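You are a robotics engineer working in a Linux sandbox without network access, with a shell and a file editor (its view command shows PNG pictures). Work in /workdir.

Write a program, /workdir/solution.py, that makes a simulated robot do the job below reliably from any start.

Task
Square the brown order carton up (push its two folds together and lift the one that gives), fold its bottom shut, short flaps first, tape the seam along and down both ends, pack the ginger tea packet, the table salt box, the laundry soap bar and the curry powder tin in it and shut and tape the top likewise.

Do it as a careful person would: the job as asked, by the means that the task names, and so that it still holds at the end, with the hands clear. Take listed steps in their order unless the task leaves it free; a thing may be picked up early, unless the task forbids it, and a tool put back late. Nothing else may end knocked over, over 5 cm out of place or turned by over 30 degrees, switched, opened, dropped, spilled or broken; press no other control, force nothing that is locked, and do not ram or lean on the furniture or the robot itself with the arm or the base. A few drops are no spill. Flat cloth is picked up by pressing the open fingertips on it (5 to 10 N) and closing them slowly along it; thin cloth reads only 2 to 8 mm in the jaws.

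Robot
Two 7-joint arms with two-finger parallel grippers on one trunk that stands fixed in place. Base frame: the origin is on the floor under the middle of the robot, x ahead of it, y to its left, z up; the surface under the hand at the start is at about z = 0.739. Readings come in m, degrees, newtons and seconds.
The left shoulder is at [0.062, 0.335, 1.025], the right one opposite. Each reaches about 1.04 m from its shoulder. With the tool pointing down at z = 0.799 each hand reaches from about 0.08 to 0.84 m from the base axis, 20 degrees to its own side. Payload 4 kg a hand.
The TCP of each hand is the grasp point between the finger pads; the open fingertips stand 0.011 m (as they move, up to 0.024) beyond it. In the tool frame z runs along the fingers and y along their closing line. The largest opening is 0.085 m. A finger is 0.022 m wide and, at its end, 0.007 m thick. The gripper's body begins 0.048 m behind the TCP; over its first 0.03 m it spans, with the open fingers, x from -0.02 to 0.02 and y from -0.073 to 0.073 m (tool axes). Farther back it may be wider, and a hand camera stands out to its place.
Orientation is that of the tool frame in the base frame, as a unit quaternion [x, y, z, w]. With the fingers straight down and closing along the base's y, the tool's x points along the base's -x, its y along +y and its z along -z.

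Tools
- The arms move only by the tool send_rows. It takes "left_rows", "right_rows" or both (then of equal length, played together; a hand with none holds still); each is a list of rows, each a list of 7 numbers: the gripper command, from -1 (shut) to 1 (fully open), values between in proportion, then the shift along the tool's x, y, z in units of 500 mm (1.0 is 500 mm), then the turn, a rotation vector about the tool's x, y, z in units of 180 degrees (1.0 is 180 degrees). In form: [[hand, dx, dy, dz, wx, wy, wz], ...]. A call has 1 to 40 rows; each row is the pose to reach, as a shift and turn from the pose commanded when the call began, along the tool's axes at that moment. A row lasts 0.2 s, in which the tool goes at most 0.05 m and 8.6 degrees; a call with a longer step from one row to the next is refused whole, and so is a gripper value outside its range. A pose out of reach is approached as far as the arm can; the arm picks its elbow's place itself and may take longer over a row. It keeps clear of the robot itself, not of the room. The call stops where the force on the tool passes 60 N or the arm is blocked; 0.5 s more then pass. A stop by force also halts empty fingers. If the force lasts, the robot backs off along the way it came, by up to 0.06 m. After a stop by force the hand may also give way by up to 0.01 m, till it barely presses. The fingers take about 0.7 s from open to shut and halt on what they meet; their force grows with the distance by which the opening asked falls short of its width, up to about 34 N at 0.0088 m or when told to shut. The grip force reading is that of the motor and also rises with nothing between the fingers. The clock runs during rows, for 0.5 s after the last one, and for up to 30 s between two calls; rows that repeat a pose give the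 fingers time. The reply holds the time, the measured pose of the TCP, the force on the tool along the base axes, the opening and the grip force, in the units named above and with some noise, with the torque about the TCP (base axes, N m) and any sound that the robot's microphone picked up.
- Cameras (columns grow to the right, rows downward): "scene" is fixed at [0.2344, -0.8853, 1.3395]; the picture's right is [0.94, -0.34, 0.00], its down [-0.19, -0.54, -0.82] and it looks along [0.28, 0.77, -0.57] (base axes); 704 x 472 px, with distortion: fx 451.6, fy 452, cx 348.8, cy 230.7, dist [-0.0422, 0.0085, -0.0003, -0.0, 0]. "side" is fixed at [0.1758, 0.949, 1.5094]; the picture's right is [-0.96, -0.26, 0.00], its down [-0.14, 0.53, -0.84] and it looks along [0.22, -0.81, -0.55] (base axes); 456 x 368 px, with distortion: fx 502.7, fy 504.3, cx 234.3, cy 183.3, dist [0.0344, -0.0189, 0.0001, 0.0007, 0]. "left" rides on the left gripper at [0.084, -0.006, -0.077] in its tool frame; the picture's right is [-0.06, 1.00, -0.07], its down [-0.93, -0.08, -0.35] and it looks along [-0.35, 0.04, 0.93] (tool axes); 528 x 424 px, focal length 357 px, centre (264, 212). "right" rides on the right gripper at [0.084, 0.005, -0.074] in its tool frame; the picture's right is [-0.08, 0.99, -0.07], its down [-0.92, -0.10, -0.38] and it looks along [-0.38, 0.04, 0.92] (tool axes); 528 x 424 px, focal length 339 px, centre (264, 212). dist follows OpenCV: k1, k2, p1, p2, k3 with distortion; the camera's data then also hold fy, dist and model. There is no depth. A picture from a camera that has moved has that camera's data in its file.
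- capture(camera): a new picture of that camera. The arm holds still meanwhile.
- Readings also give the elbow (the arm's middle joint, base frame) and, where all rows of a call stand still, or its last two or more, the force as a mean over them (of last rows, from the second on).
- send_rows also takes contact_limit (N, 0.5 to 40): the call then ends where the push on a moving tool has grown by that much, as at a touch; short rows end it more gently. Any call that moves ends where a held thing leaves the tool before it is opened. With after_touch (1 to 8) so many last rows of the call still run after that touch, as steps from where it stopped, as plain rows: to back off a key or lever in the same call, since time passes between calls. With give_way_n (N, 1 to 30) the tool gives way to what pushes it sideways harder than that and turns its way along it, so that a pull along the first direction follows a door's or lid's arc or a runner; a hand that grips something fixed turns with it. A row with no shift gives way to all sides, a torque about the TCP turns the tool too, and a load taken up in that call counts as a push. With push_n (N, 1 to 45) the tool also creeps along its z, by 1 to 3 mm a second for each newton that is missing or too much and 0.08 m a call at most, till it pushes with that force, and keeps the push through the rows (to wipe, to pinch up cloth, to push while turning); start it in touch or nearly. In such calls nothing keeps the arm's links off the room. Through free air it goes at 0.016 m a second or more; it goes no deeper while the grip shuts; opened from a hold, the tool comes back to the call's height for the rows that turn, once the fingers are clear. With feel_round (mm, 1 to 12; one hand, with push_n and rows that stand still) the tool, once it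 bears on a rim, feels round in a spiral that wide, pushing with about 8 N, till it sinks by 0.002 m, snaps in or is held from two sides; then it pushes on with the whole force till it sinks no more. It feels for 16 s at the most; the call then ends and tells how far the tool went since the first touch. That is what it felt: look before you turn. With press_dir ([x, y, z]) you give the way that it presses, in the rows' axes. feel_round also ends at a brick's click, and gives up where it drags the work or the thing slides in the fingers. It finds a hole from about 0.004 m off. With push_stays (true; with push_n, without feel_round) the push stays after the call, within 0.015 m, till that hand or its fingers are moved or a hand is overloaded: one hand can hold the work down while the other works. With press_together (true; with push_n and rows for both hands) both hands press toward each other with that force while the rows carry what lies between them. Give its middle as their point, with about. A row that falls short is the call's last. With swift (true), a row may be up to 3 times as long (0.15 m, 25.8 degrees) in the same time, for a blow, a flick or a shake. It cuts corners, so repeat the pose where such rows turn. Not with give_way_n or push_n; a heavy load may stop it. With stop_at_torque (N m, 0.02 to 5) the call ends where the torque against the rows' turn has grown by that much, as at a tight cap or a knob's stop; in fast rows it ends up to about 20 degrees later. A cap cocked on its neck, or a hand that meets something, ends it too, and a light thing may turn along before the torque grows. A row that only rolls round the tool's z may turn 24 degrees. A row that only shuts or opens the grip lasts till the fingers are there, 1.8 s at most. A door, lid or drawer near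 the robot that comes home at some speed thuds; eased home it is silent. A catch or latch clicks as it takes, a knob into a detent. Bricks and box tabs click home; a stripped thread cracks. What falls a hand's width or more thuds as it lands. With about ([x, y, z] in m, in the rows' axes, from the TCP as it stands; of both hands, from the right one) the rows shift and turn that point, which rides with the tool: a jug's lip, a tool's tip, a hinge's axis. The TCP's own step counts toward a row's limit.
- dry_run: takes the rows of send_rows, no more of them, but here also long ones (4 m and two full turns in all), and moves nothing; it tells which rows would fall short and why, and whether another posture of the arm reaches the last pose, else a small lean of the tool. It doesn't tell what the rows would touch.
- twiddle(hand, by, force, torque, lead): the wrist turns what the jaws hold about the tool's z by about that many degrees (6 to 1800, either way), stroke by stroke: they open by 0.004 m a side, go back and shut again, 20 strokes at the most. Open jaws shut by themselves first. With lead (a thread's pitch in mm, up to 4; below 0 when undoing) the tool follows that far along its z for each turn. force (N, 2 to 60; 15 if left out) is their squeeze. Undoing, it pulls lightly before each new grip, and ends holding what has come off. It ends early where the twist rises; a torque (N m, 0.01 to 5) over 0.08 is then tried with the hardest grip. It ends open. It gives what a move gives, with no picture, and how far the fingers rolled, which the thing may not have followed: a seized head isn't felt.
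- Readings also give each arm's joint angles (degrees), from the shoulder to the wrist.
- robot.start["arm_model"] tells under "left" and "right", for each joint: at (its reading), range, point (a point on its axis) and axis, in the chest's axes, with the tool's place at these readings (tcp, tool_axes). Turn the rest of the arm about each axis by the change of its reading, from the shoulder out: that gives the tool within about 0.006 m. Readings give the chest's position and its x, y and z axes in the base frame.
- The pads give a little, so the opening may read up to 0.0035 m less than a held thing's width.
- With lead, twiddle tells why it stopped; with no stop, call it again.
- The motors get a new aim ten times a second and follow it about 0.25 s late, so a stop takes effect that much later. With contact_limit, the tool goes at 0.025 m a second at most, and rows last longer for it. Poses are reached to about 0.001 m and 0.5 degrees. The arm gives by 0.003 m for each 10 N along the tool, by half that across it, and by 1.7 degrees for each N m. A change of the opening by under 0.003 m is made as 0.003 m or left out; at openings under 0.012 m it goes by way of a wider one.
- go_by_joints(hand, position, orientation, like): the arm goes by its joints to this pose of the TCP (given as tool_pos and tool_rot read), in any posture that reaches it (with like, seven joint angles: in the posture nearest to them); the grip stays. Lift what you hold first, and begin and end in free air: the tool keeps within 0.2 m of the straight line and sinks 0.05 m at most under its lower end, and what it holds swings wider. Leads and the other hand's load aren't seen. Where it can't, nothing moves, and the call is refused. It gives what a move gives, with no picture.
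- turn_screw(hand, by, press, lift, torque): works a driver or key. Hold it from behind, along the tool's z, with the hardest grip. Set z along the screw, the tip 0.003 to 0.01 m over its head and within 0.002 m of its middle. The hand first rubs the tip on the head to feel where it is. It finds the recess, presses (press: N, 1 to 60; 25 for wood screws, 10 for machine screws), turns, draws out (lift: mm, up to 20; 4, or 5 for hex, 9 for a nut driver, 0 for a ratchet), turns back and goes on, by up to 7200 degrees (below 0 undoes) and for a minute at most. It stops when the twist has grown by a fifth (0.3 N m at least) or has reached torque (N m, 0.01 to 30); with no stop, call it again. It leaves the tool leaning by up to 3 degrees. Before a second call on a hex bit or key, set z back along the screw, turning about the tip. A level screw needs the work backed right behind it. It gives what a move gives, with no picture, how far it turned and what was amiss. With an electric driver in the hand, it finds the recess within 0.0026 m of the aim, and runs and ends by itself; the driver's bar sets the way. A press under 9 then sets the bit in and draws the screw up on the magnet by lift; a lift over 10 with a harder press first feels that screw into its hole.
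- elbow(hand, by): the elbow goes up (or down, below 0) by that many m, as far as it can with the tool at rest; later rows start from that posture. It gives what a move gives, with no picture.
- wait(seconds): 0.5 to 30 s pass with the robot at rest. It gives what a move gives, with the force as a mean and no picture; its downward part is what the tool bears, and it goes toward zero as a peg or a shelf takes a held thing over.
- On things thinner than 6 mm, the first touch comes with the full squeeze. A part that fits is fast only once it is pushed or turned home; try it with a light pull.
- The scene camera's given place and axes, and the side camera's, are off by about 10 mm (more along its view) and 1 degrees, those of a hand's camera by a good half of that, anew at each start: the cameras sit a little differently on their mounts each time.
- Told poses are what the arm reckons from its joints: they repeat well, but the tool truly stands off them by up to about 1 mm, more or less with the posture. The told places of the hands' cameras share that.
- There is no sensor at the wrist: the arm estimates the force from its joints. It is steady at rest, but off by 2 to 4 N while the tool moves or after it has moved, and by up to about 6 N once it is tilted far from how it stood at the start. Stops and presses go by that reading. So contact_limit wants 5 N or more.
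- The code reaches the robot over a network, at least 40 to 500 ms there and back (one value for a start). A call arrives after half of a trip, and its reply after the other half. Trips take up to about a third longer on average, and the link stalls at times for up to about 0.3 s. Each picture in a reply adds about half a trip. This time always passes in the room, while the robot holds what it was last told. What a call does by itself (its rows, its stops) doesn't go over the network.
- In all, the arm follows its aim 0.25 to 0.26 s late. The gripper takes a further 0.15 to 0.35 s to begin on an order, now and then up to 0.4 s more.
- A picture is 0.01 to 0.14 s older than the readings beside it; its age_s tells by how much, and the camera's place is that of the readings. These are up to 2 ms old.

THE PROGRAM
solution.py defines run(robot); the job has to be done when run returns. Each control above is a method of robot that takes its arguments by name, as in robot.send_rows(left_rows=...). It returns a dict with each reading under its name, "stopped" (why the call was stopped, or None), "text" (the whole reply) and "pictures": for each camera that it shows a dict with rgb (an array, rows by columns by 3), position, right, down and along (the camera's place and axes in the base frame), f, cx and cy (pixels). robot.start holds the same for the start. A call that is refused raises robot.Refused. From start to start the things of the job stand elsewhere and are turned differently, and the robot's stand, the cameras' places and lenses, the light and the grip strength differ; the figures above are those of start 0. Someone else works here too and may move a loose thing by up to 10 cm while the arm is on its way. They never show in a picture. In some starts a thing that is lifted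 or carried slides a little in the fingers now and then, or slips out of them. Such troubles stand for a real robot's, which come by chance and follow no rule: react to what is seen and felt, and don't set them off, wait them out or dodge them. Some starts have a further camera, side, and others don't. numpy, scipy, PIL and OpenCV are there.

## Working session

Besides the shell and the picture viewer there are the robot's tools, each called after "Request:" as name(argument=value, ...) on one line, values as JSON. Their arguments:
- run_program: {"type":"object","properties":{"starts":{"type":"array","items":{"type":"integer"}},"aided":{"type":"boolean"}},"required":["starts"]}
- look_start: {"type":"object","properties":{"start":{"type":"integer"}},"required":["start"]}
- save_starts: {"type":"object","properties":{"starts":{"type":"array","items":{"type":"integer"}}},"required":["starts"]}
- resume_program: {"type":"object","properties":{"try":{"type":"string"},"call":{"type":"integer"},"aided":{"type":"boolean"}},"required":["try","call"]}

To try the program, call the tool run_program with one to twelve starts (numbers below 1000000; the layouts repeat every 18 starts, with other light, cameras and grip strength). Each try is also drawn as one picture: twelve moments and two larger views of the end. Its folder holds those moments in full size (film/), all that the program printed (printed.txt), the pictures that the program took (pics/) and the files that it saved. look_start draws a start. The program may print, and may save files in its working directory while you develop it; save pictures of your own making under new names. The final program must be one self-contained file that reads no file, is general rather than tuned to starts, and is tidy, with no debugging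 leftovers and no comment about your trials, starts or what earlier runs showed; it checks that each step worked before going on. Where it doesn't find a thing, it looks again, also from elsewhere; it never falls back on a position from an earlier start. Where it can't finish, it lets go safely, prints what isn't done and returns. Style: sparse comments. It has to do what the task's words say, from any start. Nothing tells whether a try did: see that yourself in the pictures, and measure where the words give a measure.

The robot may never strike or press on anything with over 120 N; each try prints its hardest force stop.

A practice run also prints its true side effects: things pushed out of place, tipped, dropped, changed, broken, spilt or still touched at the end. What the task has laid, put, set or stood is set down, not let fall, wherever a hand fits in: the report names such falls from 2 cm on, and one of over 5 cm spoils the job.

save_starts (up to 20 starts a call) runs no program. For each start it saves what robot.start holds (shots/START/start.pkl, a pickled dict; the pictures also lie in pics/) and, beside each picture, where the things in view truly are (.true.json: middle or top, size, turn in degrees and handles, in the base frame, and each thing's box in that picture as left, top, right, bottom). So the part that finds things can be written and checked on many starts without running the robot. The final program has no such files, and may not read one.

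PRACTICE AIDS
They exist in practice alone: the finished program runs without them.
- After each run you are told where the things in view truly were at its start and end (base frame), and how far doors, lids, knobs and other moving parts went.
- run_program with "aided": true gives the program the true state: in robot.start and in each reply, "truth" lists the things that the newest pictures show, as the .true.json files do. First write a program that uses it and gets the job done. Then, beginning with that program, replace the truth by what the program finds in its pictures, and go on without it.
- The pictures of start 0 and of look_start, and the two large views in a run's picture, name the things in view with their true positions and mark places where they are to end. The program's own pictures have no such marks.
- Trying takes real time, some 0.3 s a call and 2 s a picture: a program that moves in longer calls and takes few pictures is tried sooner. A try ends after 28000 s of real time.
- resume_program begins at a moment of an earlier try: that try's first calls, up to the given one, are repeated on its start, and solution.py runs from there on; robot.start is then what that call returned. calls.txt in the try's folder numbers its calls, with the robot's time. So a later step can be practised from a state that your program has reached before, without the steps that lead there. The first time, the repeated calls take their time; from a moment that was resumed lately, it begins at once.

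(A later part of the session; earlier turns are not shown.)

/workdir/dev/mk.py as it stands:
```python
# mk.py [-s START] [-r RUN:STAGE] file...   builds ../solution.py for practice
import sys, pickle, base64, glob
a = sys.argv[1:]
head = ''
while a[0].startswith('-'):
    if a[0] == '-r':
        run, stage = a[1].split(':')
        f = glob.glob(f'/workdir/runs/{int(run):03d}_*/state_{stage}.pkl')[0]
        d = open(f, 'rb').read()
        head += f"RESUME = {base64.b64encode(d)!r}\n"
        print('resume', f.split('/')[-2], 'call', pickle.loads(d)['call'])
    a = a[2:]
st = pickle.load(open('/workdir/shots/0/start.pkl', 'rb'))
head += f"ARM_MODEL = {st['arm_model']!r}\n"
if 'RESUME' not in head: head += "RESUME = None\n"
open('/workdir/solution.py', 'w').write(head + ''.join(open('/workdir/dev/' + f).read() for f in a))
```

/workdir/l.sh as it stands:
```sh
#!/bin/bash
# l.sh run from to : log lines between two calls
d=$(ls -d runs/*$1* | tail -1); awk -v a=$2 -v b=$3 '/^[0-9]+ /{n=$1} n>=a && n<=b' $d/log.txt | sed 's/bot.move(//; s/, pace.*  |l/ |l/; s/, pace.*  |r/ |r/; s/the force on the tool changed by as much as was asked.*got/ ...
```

Request:
run_program(starts=[206,207,208,209], aided=true)

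```text
start 206: the program ran to its end; ended at 1190 s after 427 calls; force stops 0; side effects: none; picture: runs/061_start206/film.png
truly, at the start (base frame, m): brown order carton middle [0.471, -0.194, 0.747], turned -66.0 degrees; ginger tea packet middle [0.487, 0.012, 0.763], turned 109.0 degrees; brown order carton inside top [0.43, -0.213, 0.824], turned -66.0 degrees; table salt box middle [0.426, 0.14, 0.765], turned -106.0 degrees; laundry soap bar middle [0.63, 0.007, 0.762], turned 17.0 degrees; curry powder tin middle [0.548, 0.213, 0.766], turned 111.0 degrees; brown order carton left wall middle [0.458, -0.167, 0.754], turned to 2.0 degrees (shut 90.0, open 0.0); brown order carton back wall middle [0.532, -0.331, 0.756], turned to 178.0 degrees (shut 90.0, open 0.0); brown order carton front bottom flap middle [0.39, -0.231, 0.747], turned to 0.0 degrees (shut 90.0, open 0.0); brown order carton left bottom flap middle [0.381, -0.202, 0.754], turned to 0.0 degrees (shut 90.0, open 0.0); brown order carton back bottom flap middle [0.451, -0.367, 0.756], turned to 0.0 degrees (shut 90.0, open 0.0); brown order carton front top flap middle [0.552, -0.158, 0.747], turned to 0.0 degrees (shut 90.0, open 0.0); brown order carton left top flap middle [0.536, -0.132, 0.754], turned to 0.0 degrees (shut 90.0, open 0.0); brown order carton right wall middle [0.545, -0.359, 0.75], turned to 2.0 degrees (shut 90.0, open 0.0); brown order carton back top flap middle [0.613, -0.294, 0.756], turned to 0.0 degrees (shut 90.0, open 0.0); brown order carton right bottom flap middle [0.467, -0.393, 0.75], turned to -0.0 degrees (shut 90.0, open 0.0)
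truly, at the end (base frame, m): brown order carton middle [0.478, -0.062, 0.798], turned 13.0 degrees; ginger tea packet middle [0.461, -0.147, 0.811], turned 104.0 degrees; brown order carton inside top [0.496, -0.137, 0.753], turned 13.0 degrees; table salt box middle [0.461, -0.146, 0.773], turned -76.0 degrees; laundry soap bar middle [0.534, -0.129, 0.77], turned -76.0 degrees; curry powder tin middle [0.535, -0.128, 0.808], turned 114.0 degrees; brown order carton front top flap middle [0.487, -0.099, 0.848], turned to 90.3 degrees (shut 90.0, open 0.0); brown order carton back top flap middle [0.509, -0.173, 0.848], turned to 90.3 degrees (shut 90.0, open 0.0); brown order carton left top flap middle [0.431, -0.151, 0.845], turned to 90.0 degrees (shut 90.0, open 0.0); brown order carton right top flap middle [0.565, -0.121, 0.845], turned to 90.0 degrees (shut 90.0, open 0.0); brown order carton back wall middle [0.518, -0.21, 0.798], turned to 91.9 degrees (shut 90.0, open 0.0); brown order carton left wall middle [0.394, -0.161, 0.798], turned to 88.1 degrees (shut 90.0, open 0.0); brown order carton right wall middle [0.602, -0.112, 0.798], turned to 88.1 degrees (shut 90.0, open 0.0); brown order carton left bottom flap middle [0.431, -0.151, 0.751], turned to 89.7 degrees (shut 90.0, open 0.0); brown order carton front bottom flap middle [0.487, -0.099, 0.747], turned to 90.0 degrees (shut 90.0, open 0.0); brown order carton back bottom flap middle [0.509, -0.173, 0.747], turned to 90.0 degrees (shut 90.0, open 0.0)
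truly, parts that move: brown order carton left wall turns from 90 (shut) to 0 (open) degrees: 2 at the start, 2 to 132.8 on the way, 88.1 at the end; brown order carton back wall turns from 90 (shut) to 0 (open) degrees: 178 at the start, 47.2 to 178 on the way, 91.9 at the end; brown order carton front bottom flap turns from 90 (shut) to 0 (open) degrees: 0 at the start, 0 to 90.5 on the way, 90 at the end; brown order carton left bottom flap turns from 90 (shut) to 0 (open) degrees: 0 at the start, -0.4 to 93.5 on the way, 89.7 at the end; brown order carton back bottom flap turns from 90 (shut) to 0 (open) degrees: 0 at the start, 0 to 90.3 on the way, 90 at the end; brown order carton front top flap turns from 90 (shut) to 0 (open) degrees: 0 at the start, -78.3 to 90.5 on the way, 90.3 at the end; brown order carton left top flap turns from 90 (shut) to 0 (open) degrees: 0 at the start, -2.6 to 96.9 on the way, 90 at the end; brown order carton right wall turns from 90 (shut) to 0 (open) degrees: 2 at the start, 2 to 132.8 on the way, 88.1 at the end
reached 12 end setbacks 0

start 207: the program ran to its end; ended at 1309 s after 460 calls; force stops 0; side effects: none; picture: runs/061_start207/film.png
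truly, at the start (base frame, m): brown order carton middle [0.498, -0.246, 0.74], turned -104.0 degrees; ginger tea packet middle [0.623, -0.049, 0.756], turned -38.0 degrees; brown order carton inside top [0.455, -0.235, 0.816], turned -104.0 degrees; table salt box middle [0.452, 0.037, 0.758], turned -21.0 degrees; laundry soap bar middle [0.382, -0.066, 0.755], turned 120.0 degrees; curry powder tin middle [0.626, 0.094, 0.759], turned 11.0 degrees; brown order carton back top flap middle [0.549, -0.413, 0.749], turned to 0.0 degrees (shut 90.0, open 0.0); brown order carton back wall middle [0.463, -0.392, 0.749], turned to 178.0 degrees (shut 90.0, open 0.0); brown order carton front top flap middle [0.585, -0.267, 0.74], turned to 0.0 degrees (shut 90.0, open 0.0); carton leaflet middle [0.773, -0.388, 0.87], turned -115.0 degrees; brown order carton left top flap middle [0.588, -0.237, 0.746], turned to 0.0 degrees (shut 90.0, open 0.0); brown order carton left wall middle [0.506, -0.217, 0.746], turned to 2.0 degrees (shut 90.0, open 0.0); brown order carton back bottom flap middle [0.376, -0.371, 0.749], turned to 0.0 degrees (shut 90.0, open 0.0); brown order carton front bottom flap middle [0.412, -0.225, 0.74], turned to 0.0 degrees (shut 90.0, open 0.0); brown order carton left bottom flap middle [0.423, -0.197, 0.746], turned to 0.0 degrees (shut 90.0, open 0.0); red tape gun middle [0.448, -0.65, 0.767], turned -39.0 degrees
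truly, at the end (base frame, m): brown order carton middle [0.481, -0.074, 0.79], turned 18.0 degrees; ginger tea packet middle [0.471, -0.157, 0.803], turned -72.0 degrees; brown order carton inside top [0.505, -0.147, 0.746], turned 18.0 degrees; table salt box middle [0.472, -0.157, 0.765], turned -73.0 degrees; laundry soap bar middle [0.543, -0.135, 0.762], turned 109.0 degrees; curry powder tin middle [0.545, -0.133, 0.8], turned -62.0 degrees; brown order carton front top flap middle [0.493, -0.111, 0.841], turned to 90.3 degrees (shut 90.0, open 0.0); brown order carton left top flap middle [0.441, -0.167, 0.837], turned to 90.0 degrees (shut 90.0, open 0.0); brown order carton back top flap middle [0.521, -0.183, 0.841], turned to 90.3 degrees (shut 90.0, open 0.0); brown order carton right top flap middle [0.572, -0.127, 0.837], turned to 90.0 degrees (shut 90.0, open 0.0); brown order carton back wall middle [0.532, -0.219, 0.79], turned to 91.8 degrees (shut 90.0, open 0.0); brown order carton left wall middle [0.405, -0.18, 0.79], turned to 88.2 degrees (shut 90.0, open 0.0); brown order carton right wall middle [0.608, -0.114, 0.79], turned to 88.2 degrees (shut 90.0, open 0.0); brown order carton left bottom flap middle [0.441, -0.167, 0.743], turned to 89.7 degrees (shut 90.0, open 0.0); brown order carton back bottom flap middle [0.521, -0.183, 0.74], turned to 90.0 degrees (shut 90.0, open 0.0); brown order carton front bottom flap middle [0.493, -0.111, 0.74], turned to 90.0 degrees (shut 90.0, open 0.0)
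truly, parts that move: brown order carton back top flap turns from 90 (shut) to 0 (open) degrees: 0 at the start, -79.3 to 90.3 on the way, 90.3 at the end; brown order carton back wall turns from 90 (shut) to 0 (open) degrees: 178 at the start, 47.6 to 178 on the way, 91.8 at the end; brown order carton front top flap turns from 90 (shut) to 0 (open) degrees: 0 at the start, -79.4 to 90.5 on the way, 90.3 at the end; brown order carton left top flap turns from 90 (shut) to 0 (open) degrees: 0 at the start, -0.5 to 96.3 on the way, 90 at the end; brown order carton left wall turns from 90 (shut) to 0 (open) degrees: 2 at the start, 2 to 132.4 on the way, 88.2 at the end; brown order carton back bottom flap turns from 90 (shut) to 0 (open) degrees: 0 at the start, 0 to 90.3 on the way, 90 at the end; brown order carton front bottom flap turns from 90 (shut) to 0 (open) degrees: 0 at the start, 0 to 90.5 on the way, 90 at the end; brown order carton left bottom flap turns from 90 (shut) to 0 (open) degrees: 0 at the start, 0 to 94.1 on the way, 89.7 at the end
reached 12 end setbacks 0

start 208: the program ran to its end; ended at 1459 s after 493 calls; force stops 0; side effects: none; picture: runs/061_start208/film.png
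truly, at the start (base frame, m): brown order carton middle [0.577, -0.194, 0.734], turned -108.0 degrees; ginger tea packet middle [0.495, 0.044, 0.75], turned -67.0 degrees; brown order carton inside top [0.534, -0.18, 0.81], turned -108.0 degrees; table salt box middle [0.65, -0.022, 0.752], turned 139.0 degrees; laundry soap bar middle [0.52, 0.163, 0.749], turned 40.0 degrees; curry powder tin middle [0.666, 0.051, 0.753], turned 44.0 degrees; brown order carton back wall middle [0.53, -0.337, 0.743], turned to 178.0 degrees (shut 90.0, open 0.0); brown order carton back top flap middle [0.614, -0.364, 0.743], turned to 0.0 degrees (shut 90.0, open 0.0); brown order carton right wall middle [0.521, -0.365, 0.736], turned to 2.0 degrees (shut 90.0, open 0.0); brown order carton back bottom flap middle [0.446, -0.309, 0.743], turned to 0.0 degrees (shut 90.0, open 0.0); brown order carton right top flap middle [0.601, -0.392, 0.736], turned to -0.0 degrees (shut 90.0, open 0.0); brown order carton right bottom flap middle [0.44, -0.339, 0.736], turned to -0.0 degrees (shut 90.0, open 0.0); brown order carton left wall middle [0.586, -0.165, 0.74], turned to 2.0 degrees (shut 90.0, open 0.0); brown order carton front top flap middle [0.661, -0.222, 0.734], turned to 0.0 degrees (shut 90.0, open 0.0); brown order carton front bottom flap middle [0.492, -0.166, 0.734], turned to 0.0 degrees (shut 90.0, open 0.0); brown order carton left top flap middle [0.667, -0.192, 0.74], turned to 0.0 degrees (shut 90.0, open 0.0)
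truly, at the end (base frame, m): brown order carton middle [0.469, -0.035, 0.784], turned 14.0 degrees; ginger tea packet middle [0.453, -0.121, 0.757], turned -75.0 degrees; brown order carton inside top [0.488, -0.109, 0.74], turned 14.0 degrees; table salt box middle [0.452, -0.121, 0.795], turned 104.0 degrees; laundry soap bar middle [0.525, -0.099, 0.756], turned -76.0 degrees; curry powder tin middle [0.525, -0.098, 0.794], turned -27.0 degrees; brown order carton back top flap middle [0.498, -0.146, 0.835], turned to 90.1 degrees (shut 90.0, open 0.0); brown order carton front top flap middle [0.478, -0.072, 0.835], turned to 90.3 degrees (shut 90.0, open 0.0); brown order carton left top flap middle [0.422, -0.126, 0.831], turned to 90.0 degrees (shut 90.0, open 0.0); brown order carton right top flap middle [0.555, -0.092, 0.831], turned to 90.0 degrees (shut 90.0, open 0.0); brown order carton back wall middle [0.508, -0.183, 0.784], turned to 90.5 degrees (shut 90.0, open 0.0); brown order carton left wall middle [0.385, -0.136, 0.784], turned to 89.5 degrees (shut 90.0, open 0.0); brown order carton right wall middle [0.592, -0.083, 0.784], turned to 89.5 degrees (shut 90.0, open 0.0); brown order carton left bottom flap middle [0.422, -0.126, 0.737], turned to 89.7 degrees (shut 90.0, open 0.0); brown order carton back bottom flap middle [0.498, -0.146, 0.734], turned to 90.0 degrees (shut 90.0, open 0.0); brown order carton front bottom flap middle [0.478, -0.072, 0.734], turned to 90.0 degrees (shut 90.0, open 0.0)
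truly, parts that move: brown order carton back wall turns from 90 (shut) to 0 (open) degrees: 178 at the start, 46.7 to 178 on the way, 90.5 at the end; brown order carton back top flap turns from 90 (shut) to 0 (open) degrees: 0 at the start, -79.8 to 90.3 on the way, 90.1 at the end; brown order carton right wall turns from 90 (shut) to 0 (open) degrees: 2 at the start, 2 to 133.3 on the way, 89.5 at the end; brown order carton back bottom flap turns from 90 (shut) to 0 (open) degrees: 0 at the start, 0 to 90.3 on the way, 90 at the end; brown order carton right top flap turns from 90 (shut) to 0 (open) degrees: -0 at the start, -1.1 to 95 on the way, 90 at the end; brown order carton right bottom flap turns from 90 (shut) to 0 (open) degrees: -0 at the start, -0.4 to 94.1 on the way, 89.7 at the end; brown order carton left wall turns from 90 (shut) to 0 (open) degrees: 2 at the start, 2 to 133.3 on the way, 89.5 at the end; brown order carton front top flap turns from 90 (shut) to 0 (open) degrees: 0 at the start, -77.8 to 90.6 on the way, 90.3 at the end
reached 12 end setbacks 1

start 209: the program ran to its end; ended at 1102 s after 397 calls; force stops 0; side effects: none; picture: runs/061_start209/film.png
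truly, at the start (base frame, m): brown order carton middle [0.49, -0.207, 0.75], turned -96.0 degrees; ginger tea packet middle [0.584, 0.015, 0.766], turned -77.0 degrees; brown order carton inside top [0.446, -0.202, 0.827], turned -96.0 degrees; table salt box middle [0.495, 0.212, 0.768], turned -65.0 degrees; laundry soap bar middle [0.476, 0.084, 0.765], turned 134.0 degrees; curry powder tin middle [0.657, -0.037, 0.769], turned 33.0 degrees; brown order carton back wall middle [0.474, -0.356, 0.759], turned to 178.0 degrees (shut 90.0, open 0.0); brown order carton back bottom flap middle [0.385, -0.347, 0.759], turned to 0.0 degrees (shut 90.0, open 0.0); brown order carton right wall middle [0.47, -0.386, 0.753], turned to 2.0 degrees (shut 90.0, open 0.0); brown order carton right bottom flap middle [0.386, -0.377, 0.753], turned to -0.0 degrees (shut 90.0, open 0.0); brown order carton back top flap middle [0.562, -0.366, 0.759], turned to 0.0 degrees (shut 90.0, open 0.0); brown order carton left wall middle [0.493, -0.177, 0.757], turned to 2.0 degrees (shut 90.0, open 0.0); brown order carton front bottom flap middle [0.402, -0.197, 0.75], turned to 0.0 degrees (shut 90.0, open 0.0); brown order carton left bottom flap middle [0.409, -0.168, 0.757], turned to 0.0 degrees (shut 90.0, open 0.0); brown order carton right top flap middle [0.555, -0.395, 0.753], turned to -0.0 degrees (shut 90.0, open 0.0); brown order carton front top flap middle [0.578, -0.217, 0.75], turned to 0.0 degrees (shut 90.0, open 0.0)
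truly, at the end (base frame, m): brown order carton middle [0.481, -0.069, 0.801], turned 13.0 degrees; ginger tea packet middle [0.466, -0.152, 0.773], turned -76.0 degrees; brown order carton inside top [0.499, -0.143, 0.756], turned 13.0 degrees; laundry soap bar middle [0.539, -0.136, 0.772], turned 104.0 degrees; curry powder tin middle [0.541, -0.134, 0.81], turned -44.0 degrees; brown order carton front top flap middle [0.49, -0.106, 0.851], turned to 90.3 degrees (shut 90.0, open 0.0); brown order carton back top flap middle [0.514, -0.179, 0.851], turned to 90.3 degrees (shut 90.0, open 0.0); brown order carton left top flap middle [0.435, -0.157, 0.848], turned to 90.0 degrees (shut 90.0, open 0.0); brown order carton right top flap middle [0.569, -0.128, 0.848], turned to 90.0 degrees (shut 90.0, open 0.0); brown order carton back wall middle [0.523, -0.217, 0.801], turned to 92.5 degrees (shut 90.0, open 0.0); brown order carton left wall middle [0.398, -0.167, 0.801], turned to 87.5 degrees (shut 90.0, open 0.0); brown order carton right wall middle [0.606, -0.118, 0.801], turned to 87.5 degrees (shut 90.0, open 0.0); brown order carton left bottom flap middle [0.435, -0.157, 0.754], turned to 89.7 degrees (shut 90.0, open 0.0); brown order carton back bottom flap middle [0.514, -0.179, 0.75], turned to 90.0 degrees (shut 90.0, open 0.0); brown order carton front bottom flap middle [0.49, -0.106, 0.75], turned to 90.0 degrees (shut 90.0, open 0.0); red tape gun middle [0.451, -0.614, 0.777], turned 10.0 degrees
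truly, parts that move: brown order carton back wall turns from 90 (shut) to 0 (open) degrees: 178 at the start, 47.3 to 178 on the way, 92.5 at the end; brown order carton back bottom flap turns from 90 (shut) to 0 (open) degrees: 0 at the start, 0 to 90.3 on the way, 90 at the end; brown order carton right wall turns from 90 (shut) to 0 (open) degrees: 2 at the start, 2 to 132.7 on the way, 87.5 at the end; brown order carton right bottom flap turns from 90 (shut) to 0 (open) degrees: -0 at the start, -0 to 94 on the way, 89.7 at the end; brown order carton back top flap turns from 90 (shut) to 0 (open) degrees: 0 at the start, -79.7 to 90.3 on the way, 90.3 at the end; brown order carton left wall turns from 90 (shut) to 0 (open) degrees: 2 at the start, 2 to 132.7 on the way, 87.5 at the end; brown order carton front bottom flap turns from 90 (shut) to 0 (open) degrees: 0 at the start, 0 to 90.4 on the way, 90 at the end; brown order carton left bottom flap turns from 90 (shut) to 0 (open) degrees: 0 at the start, 0 to 94.7 on the way, 89.7 at the end
reached 12 end setbacks 0
```

```bash
cd /workdir && dev/sum.py 061 | cut -c1-260
```

```text
## 061_start206 layout 8
[0] station [0.5 -0.14 0.765] 195 90 flat [0.501 -0.263 0.752] in the way 3
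   felt 5.3 0.3 -0.5 tape ....:....:...___...S|_......:...:.._...S| time 1188s
## 061_start207 layout 9
[0] station [0.5 -0.14 0.757] 200 80 flat [0.482 -0.318 0.744] in the way 4
[1] 87 196s put:bot.attempt(raised(place, -0.001), |l F[0 0 -1] gap52 g8 d[-1 0 9] stopped in row 8 (left hand): CONTACT
[6] !! way tape 7092 rS6423q6=116@36/42
[7] !! way view 100270 lS100038q6=99@2/29
   felt -2.9 0.5 -0.1 tape _......:...:.....S|_.......:...:....S| time 1306s
## 061_start208 layout 10
[0] station [0.5 -0.14 0.751] 195 90 flat [0.553 -0.265 0.738] in the way 4
[3] 130 324s square:crease, pace=0.012, hold= |l F[-1 0 2] gap0 g34 |r F[0 0 2] gap85 g0 d[0 -33 25] stopped in row 5 (right hand): the held thing left the tool; the commanded pose is now the measured one
[6] 225 619s put:bot.attempt(raised(place, -0.001), |r F[-1 0 0] gap0 g35 d[1 -1 42] stopped in row 5 (right hand): the held thing left the tool; the commanded pose is now the measured one
[6] Setback: the right hand lost what it held
[6] GUN droop -0.5 slide 0 bias [-4.7 0.7] true: nose -4.2 centre [1. -1. -3.]
[6] GUN droop -0.5 slide 0 bias [-4.7 0.7] true: nose -4.2 centre [1. -1. -3.]
[6] GUN droop 7.6 slide 2 bias [-4.7 0.7] true: nose +2.9 centre [4. -0. 1.]
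[7] !! way view 100269 lS100037q6=99@2/29
[9] find 345 s87 s71 f94 f50 brown orde err [0.4 -0.6 -1.9] dy0.2 corner 89.6 folds [90. 90. 1. -42.] moved [-10. 29.] 0
[11] GUN droop 1.7 slide 2 bias [-3.8 1.4] true: nose +2.2 centre [1. -1. 1.]
   felt -8.7 0.8 -0.6 tape _......:...:.....S|___ -2/7/-/0 RRR.....:...:.....S|_......:...:.....S| time 1456s
## 061_start209 layout 11
[0] station [0.5 -0.14 0.767] 195 90 flat [0.483 -0.282 0.754] in the way 3
[6] 176 456s tape:travel |r F[0 1 -7] gap22 g26 q[-11 62 -12 43 -75 105 -70]
[7] !! way view 100270 lS100038q6=99@2/29
   felt 7.2 0.9 0.8 tape ._....:....:.....S|.......:...:....S| time 1101s
```

```bash
cd /workdir && W=170 ./l.sh 061_start207 83 90; cat dev/hook.py | head -120; cat dev/vis.py
```

```text
83 185s seize:take |l F[0 -1 2] gap66 g0 
84 187s seize:bot.grip(**{h: squeeze}) |l F[-1 -1 2] gap52 g9 
85 190s lift:self.[raised(take, z) for |l F[-2 0 -2] gap52 g9 
86 192s put:travel |l F[0 0 -1] gap52 g9 q[10 29 -10 110 8 41 -24] 
87 196s put:bot.attempt(raised(place, -0.001), |l F[0 0 -1] gap52 g8 d[-1 0 9] q[12 36 -8 113 10 31 -26] stopped in row 8 (left hand): CONTACT 
88 198s put:bot.grip(**{h: opening}) |l F[0 0 0] gap59 g0 
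89 200s put:raised(place, height), pa |l F[0 1 0] gap59 g0 
90 204s make_room:travel |l F[1 2 0] gap85 g0 q[69 30 3 97 23 52 -94] 
 find 91 s90 s71 s76 f98 f27 f78 laundry so err [0.9 -0.1 -0.9] dy-0.1 moved [-0. -0.] 0
 best transfer motion [(1, ('left', 180, 5, -45))] 


import pickle, base64, sys, traceback, time
np.set_printoptions(precision=3, suppress=True, linewidth=200)


def truth(rep):
    t = rep.get('truth')
    if t is None:
        return {}
    if isinstance(t, dict):
        t = t.get('things', t)
    if isinstance(t, dict):
        out = {}
        for v in t.values():
            for a in (v['things'] if isinstance(v, dict) else v):
                out[a['name']] = a
        return out
    return {a['name']: a for a in t}


def carton_truth(T):
    k = 'brown order carton '
    if any(k + n + ' wall' not in T for n in ('right', 'back', 'left')):
        print('   no carton truth', [n[len(k):] for n in T if n.startswith(k)])
        return None
    FR, BR, BL = (np.array(T[k + n + ' wall']['pivot']) for n in ('right', 'back', 'left'))
    R = frame(-unit(T[k + 'back wall']['axis']), BL - BR)
    c = (np.array(T[k + 'right wall']['centre']) + T[k + 'left wall']['centre']) / 2
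    return Carton(c, R, T[k + 'right wall']['now'])


def brief(T):
    s = ''
    for n, t in T.items():
        if n.startswith('brown') and 'now' in t:
            short = ''.join(w[0] for w in n.split()[3:])
            s += f"{short}:{t['now']:.0f} " * (abs(t['now']) > 2.5 and short not in ('bw', 'lw'))
    if CARTON in T: s += f"{T[CARTON]['centre']} y{T[CARTON]['yaw']} t{T[CARTON]['tilt']}"
    return s


BOT = []


class Spy:
    def __init__(self, robot, calls=0):
        self.robot, self.calls, self.start, self.Refused = robot, calls, robot.start, robot.Refused
        self.first, self.T = truth(robot.start), {}

    def __getattr__(self, name):
        def call(**k):
            r = getattr(self.robot, name)(**k)
            self.calls += 1
            self.first = {**truth(r), **self.first}
            st = traceback.extract_stack()[:-1]
            f = [f for f in st if f.name in Job.__dict__][-1:] or st[-1:]
            where = f"{f[0].name}:{SOURCE[f[0].lineno - 1].strip()[:34]}"
            if any(f.name == 'travel' for f in st): where = f[0].name + ':travel'
            if name == 'capture':
                T = self.T = truth(r)
                pickle.dump((k['camera'], T, r.get('pictures', {}).get(k['camera'])), open(f'shot_{self.calls:03d}.pkl', 'wb')) if k['camera'] in HANDS else 0
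                if k['camera'] not in HANDS: print(self.calls, 'shot', brief(T))
            else:
                s = ''
                for h in HANDS:
                    if h + '_rows' in k or k.get('hand') == h:
                        F = r.get(h + '_mean force') or r[h + '_wrist_force']
                        s += f" |{h[0]} F{np.round(F).astype(int)} gap{r[h + '_finger_gap'] * 1000:.0f} g{r[h + '_grip_force']:.0f}"
                        if BOT and h + '_rows' in k and 'travel' not in where:
                            p0, R0 = BOT[0].aim[h]
                            d = (np.array(r[h + '_tool_pos']) - p0 - R0 @ np.array(k[h + '_rows'][-1][1:4]) * 0.5) * 1000
                            if np.abs(d).max() > 1.4: s += f' d{np.round(d).astype(int)}'
                        if 'travel' in where or r['stopped']: s += f" q{np.round(r[h + '_joint angles']).astype(int)}"
                print(self.calls, f"{r['t']:.0f}s", where, name * (name != 'send_rows'), s, r['stopped'] or '', r.get('heard') or '')
                if WATCH and f[0].name in WATCH and name == 'send_rows' and 'travel' not in where and 'find' not in where:
                    self.capture(camera=WATCH[0])
            return r
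        return call


class Keep(pickle.Pickler):
    def persistent_id(self, o):
        if isinstance(o, Spy): return 'robot'
        if isinstance(o, type) and globals().get(o.__name__) is o: return o.__name__


def run(robot):
    import io
    spy = Spy(robot)
    sys.__stdout__ = sys.stdout
    OUT = sys.stdout = io.StringIO()
    first = 0
    if RESUME:
        import zlib
        u = pickle.Unpickler(io.BytesIO(zlib.decompress(base64.b64decode(RESUME))))
        u.persistent_load = lambda k: spy if k == 'robot' else globals()[k]
        spy.calls, first, job = u.load()
    else:
        job = Job(spy)
    BOT.append(job.bot)
    for i, (name, action, done) in list(enumerate(job.steps()))[first:LAST + 1] + [(min(LAST + 1, 12), ('end', 0, lambda: 1))]:
        job.eyes.overview = []
        if i: job.eyes.seen = np.float32(job.eyes.seen > 0.5)
        with open(f'state_{i}_{spy.calls}.pkl', 'wb') as f:
            Keep(f).dump((spy.calls, i, job))
        print('=====', i, name, 'call', spy.calls, 'cpu', round(time.process_time()))
        try:
            job.achieve(action, done)
        except Exception:
            print('FAILED', traceback.format_exc()[-700:])
            break
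    spy.capture(camera='scene')
    sys.stdout = sys.__stdout__
    print('reached', i, name, 'setbacks', OUT.getvalue().count('Setback'))
    open('log.txt', 'w').write(OUT.getvalue())
    pickle.dump((spy.first, vars(job.eyes.top)), open('first.pkl', 'wb'))


def why(self, steps, jaw, skip, margin=0.02, onward=False):
import sys, pickle, glob, os, time, subprocess
sys.path.insert(0,'/workdir/dev')
subprocess.run(['/workdir/mk.py','-o','dev/_vis.py'])
exec(compile(open('/workdir/dev/_vis.py').read(),'/workdir/dev/_vis.py','exec'))
from lay import things
from rect import load
class R0:
    def __init__(s,n): s.start=pickle.load(open(f'/workdir/shots/{n}/start.pkl','rb')); s.T={}
def draw(shot, items):
    im=np.ascontiguousarray(shot.rgb.astype(np.uint8)[...,::-1])
    for n,t in items:
        for p in parts(n,t): cv2.polylines(im,[cv2.convexHull((shot.pixels(p)*16).astype(np.int32))],True,(0,255,0),1,cv2.LINE_AA,4)
    return im
def sheet(ims,cols,w=528):
    ims=[cv2.resize(i,(w,int(w*i.shape[0]/i.shape[1])),interpolation=cv2.INTER_AREA) for i in ims]; ims+=[ims[0]*0]*(-len(ims)%cols)
    cv2.imwrite('/workdir/v/a.png',np.vstack([np.hstack(ims[i:i+cols]) for i in range(0,len(ims),cols)]))
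def labels(shot):
    im=np.zeros(shot.rgb.shape,np.uint8)
    for n,c in (('table',(90,60,0)),(CARTON,(60,110,160)),(TEA,(0,120,255)),(SOAP,(0,255,255)),(SALT,(255,255,255)),(GUN,(0,0,255))):
        if n in shot.masks: im[shot.masks[n]]=c
    return im

import re
def session(d):
    """Eyes with the calibration of that run, and a loader of its shots."""
    d=glob.glob('/workdir/runs/*'+d+'*')[-1]; log=open(d+'/log.txt').read()
    r=R0(17); r.calls=0; e=Eyes(Bot(r))
    m=re.search(r'calibrated \S+ (\[.*?\]) (\[.*?\]).*tint \[(.*?)\]',log); t=np.array(m[3].split(),float)
    for k,h in enumerate(HANDS):
        f=np.array(eval(m[k+1])); e.fix[h]=np.r_[f[:3]/1000,np.radians(f[3:])]; e.tint[h]=t[2*k:2*k+2]
    e.bot.table=float(re.search(r'table ([\d.]+)',log)[1])
    e.first,e.top=pickle.load(open(d+'/first.pkl','rb'))
    def shot(n):
        h,T,p=pickle.load(open(f'{d}/shot_{n:03d}.pkl','rb')); s=Shot(p,e.fix[h],e.tint[h]); s.T=T; return s
    return e,shot,sorted(int(f[:-4].split('_')[-1]) for f in glob.glob(d+'/shot_*.pkl'))

def state(d, stage):
    u=pickle.Unpickler(open(glob.glob(f'/workdir/runs/*{d}*/state_{stage}_*.pkl')[-1],'rb'))
    u.persistent_load=lambda k: None if k=='robot' else globals()[k]
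    return u.load()
```

View /workdir/runs/061_start208/film.png

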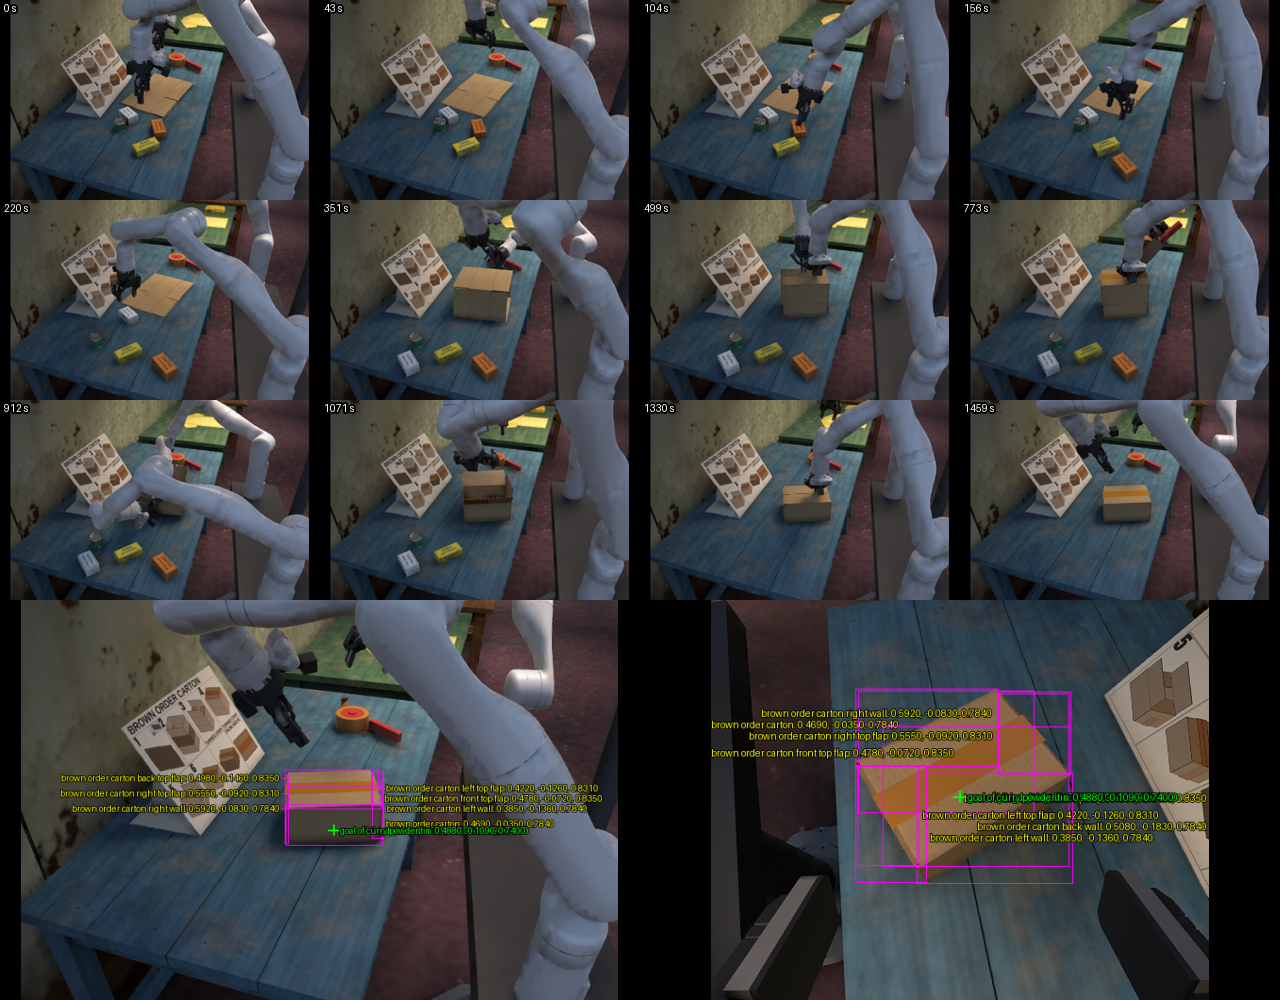

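```bash
cd /workdir && sed -n 120,260p dev/hook.py; cat mk.py
```

```text
def why(self, steps, jaw, skip, margin=0.02, onward=False):
    out, bodies = [], []
    for h, poses in by_hand(steps).items():
        resting = all(pose is self.aim[h] for pose in poses)
        poses = poses[:1] if resting else poses
        strain, q, elbows = self.arm[h].plan(poses, self.joints(h) if onward else None)
        points, radii = self.spheres(h, poses, elbows, (jaw or {}).get(h, self.jaw[h]))
        bodies.append((points, radii))
        if resting: continue
        room = Arm.LIMITS - np.abs(q); k, j = np.unravel_index(room.argmin(), room.shape)
        if strain > 150: out.append(f'{h[0]}S{strain:.0f}q{j + 1}={q[k, j]:.0f}@{k}/{len(q)}')
        for n, box in self.things.items():
            g = box.distance(points) - radii; k, j = np.unravel_index(g.argmin(), g.shape)
            if n not in skip and g.min() < 0.008: out.append(f'{h[0]}{j}-{n.split()[1]}{g.min() * 1000:.0f}@{k}/{len(g)}')
    if len(bodies) == 2:
        (a, ra), (b, rb) = bodies
        g = np.linalg.norm(a[:, :, None] - b[:, None], axis=3) - ra[:, None] - rb; k, i, j = np.unravel_index(g.argmin(), g.shape)
        if g.min() < 0.008: out.append(f'l{i}-r{j}:{g.min() * 1000:.0f}@{k}/{len(g)}')
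    return ','.join(out)


_best = Bot.best
def best(self, motion, *options, jaw=None, skip=(CARTON,)):
    r = sorted((round(self.rate(sum(motion(*c), []), jaw, skip)), i, c) for i, c in enumerate(itertools.product(*options)))
    print('   best', motion.__qualname__.split('.')[1], motion.__name__, [(a, tuple(round(float(x)) if not isinstance(x, str) else x for x in c)) for a, _, c in r[:1]], why(self, sum(motion(*r[0][2]), []), jaw, skip))
    return motion(*r[0][2])
Bot.best = best

_attempt = Bot.attempt
def attempt(self, steps, **k):
    if k.get('pace') == 0.048:
        fr = sys._getframe(1).f_locals
        c = min(w[0] for w in fr['ways'])
        w = why(self, [{**self.aim, **s} for s in self.path(steps, 0.03, 15)], fr['jaw'], fr['skip'], onward=True)
        if w: print('   !! way', sys._getframe(2).f_code.co_name, round(c), w)
    return _attempt(self, steps, **k)
Bot.attempt = attempt

_room = Job.choose_station
def choose_station(self):
    _room(self)
    print('   station', self.station, round(heading(self.seam)) % 360, self.slope, 'flat', self.things[CARTON].centre, 'in the way', len(self.in_the_way()))
Job.choose_station = choose_station
_feel = Job.feel
def feel(self, *a):
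    r = _feel(self, *a)
    print('   felt', round(r * 1000, 1), 'table', round(self.bot.table + r, 4), 'true', self.bot.robot.first.get(TIN, {}).get('foot_top_z'))
    return r
Job.feel = feel


def versus(name, thing, T):
    if name not in T: return f'{name[:10]} at {thing.centre} y{heading(thing.R[:, 0]):.0f}'
    t = T[name]
    c = thing.centre
    if name == CARTON: c = c - thing.R @ swung(-X, Y, thing.corner) * HALF_WIDTH
    s = f"{name[:10]} err {((c - t['centre']) * 1000).round(1)} dy{wrap(heading(thing.R[:, 0]) - t['yaw'], 90):.1f}"
    if name == CARTON: s += f' corner {thing.corner:.1f} folds {np.round(thing.folds).ravel()} | {brief(T)}'
    return s


_find, _fit, _seek, _confirm = Eyes.find, Eyes.fit, Eyes.seek, Eyes.confirm
LOG = []
def find(self, name, *a, **k):
    LOG.clear()
    old = self.things.get(name)
    try:
        return _find(self, name, *a, **k)
    finally:
        t = self.things.get(name)
        print('   find', self.bot.robot.calls, ' '.join(LOG), t and versus(name, t, self.bot.robot.T), old and f'moved {((t.centre - old.centre) * 1000).round()[:2]} {angle(t.R, old.R):.0f}')
def confirm(self, name, *a):
    LOG.clear()
    try:
        return _confirm(self, name, *a)
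    finally:
        print('   confirm', self.bot.robot.calls, name[:10], ' '.join(LOG))
def fit(self, name, thing, shots, **k):
    r = _fit(self, name, thing, shots, **k)
    LOG.append(f'f{r[0] * 100:.0f}' + f'/{np.linalg.norm(r[1].centre - thing.centre) * 1000:.0f}' * (sys._getframe(1).f_code.co_name == 'confirm'))
    if k: print('   calibrated', round(r[0], 2), *[(f[:3] * 1000).round(1).tolist() + np.degrees(f[3:]).round(2).tolist() for f in self.fix.values()], versus(name, r[1], self.bot.robot.T)[10:45], 'tint', np.round([*self.tint.values()], 2).ravel())
    return r
def seek(self, *a, **k):
    r = _seek(self, *a, **k)
    LOG.append(f's{r[0] * 100:.0f}')
    return r
Eyes.find, Eyes.fit, Eyes.seek, Eyes.confirm = find, fit, seek, confirm

_gog = Job.check_gun
def check_gun(self):
    _gog(self); grasp = self.gun_hold
    g, t = held_gun(self.bot.pose('right'), grasp), self.bot.robot.T.get(GUN)
    s = ''
    if t:
        c, h = (g.R.T @ (np.array(v) - g.centre) for v in (t['centre'], t['handles'][0]))
        s = f'true: nose {math.degrees(math.atan2(c[2] - h[2], c[0] - h[0])):+.1f} centre {(c * 1000).round()}'
    print('   GUN droop', round(self.slope + heading(grasp[1][[0, 2], 2]), 1), 'slide', round((grasp[0] - HANDLE)[0] * 1000), 'bias', (self.gun_bias * [1, 1000]).round(1), s)
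Job.check_gun = check_gun
#!/usr/bin/env python3
# mk.py [-r RUN[:START]:STAGE] [-l LAST] [-w cam,stage,...] [-v] [-f] [extra files]   (-v real vision, -f final)
import sys, base64, glob
a = sys.argv[1:]
resume, last, watch, eyes, final, out = None, 99, [], 'src/c_eyes.py', False, 'solution.py'
while a and a[0].startswith('-'):
    k = a.pop(0)
    if k == '-r':
        run, stage = a.pop(0).split(':')
        f = glob.glob(f'/workdir/runs/{int(run.split("_")[0]):03d}_*{(run.split("_") + [""])[1]}/**/state_{stage}_*.pkl', recursive=True)[0]
        resume = base64.b64encode(__import__('zlib').compress(open(f, 'rb').read()))
        print('resume', f)
    if k == '-l': last = int(a.pop(0))
    if k == '-w': watch = a.pop(0).split(',')
    if k == '-s': eyes = 'dev/stub.py'
    if k == '-f': final, eyes = True, 'src/c_eyes.py'
    if k == '-o': out = a.pop(0)
s = ''.join(open('/workdir/' + f).read() for f in ['src/a_geo.py', 'src/b_bot.py', eyes, 'src/d_job.py'])
if not final:
    s = s.replace("(offset - off) @ way", "(offset - off) @ way; print('   @', round(offset @ way * 1000), round((ROLLER_GIVE - lack) * 1000), 'R' * bot.heard.count('rip') or '-', round(off @ left * 1000), round(offset @ left * 1000))")
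    src = s.split('\n')
    s += f'\nRESUME = {resume!r}\nLAST = {last}\nWATCH = {watch!r}\nSOURCE = {src!r} + [""] * 999\n' + open('/workdir/dev/hook.py').read()
    s += ''.join(open('/workdir/' + f).read() for f in a)
open('/workdir/' + out, 'w').write(s)
```

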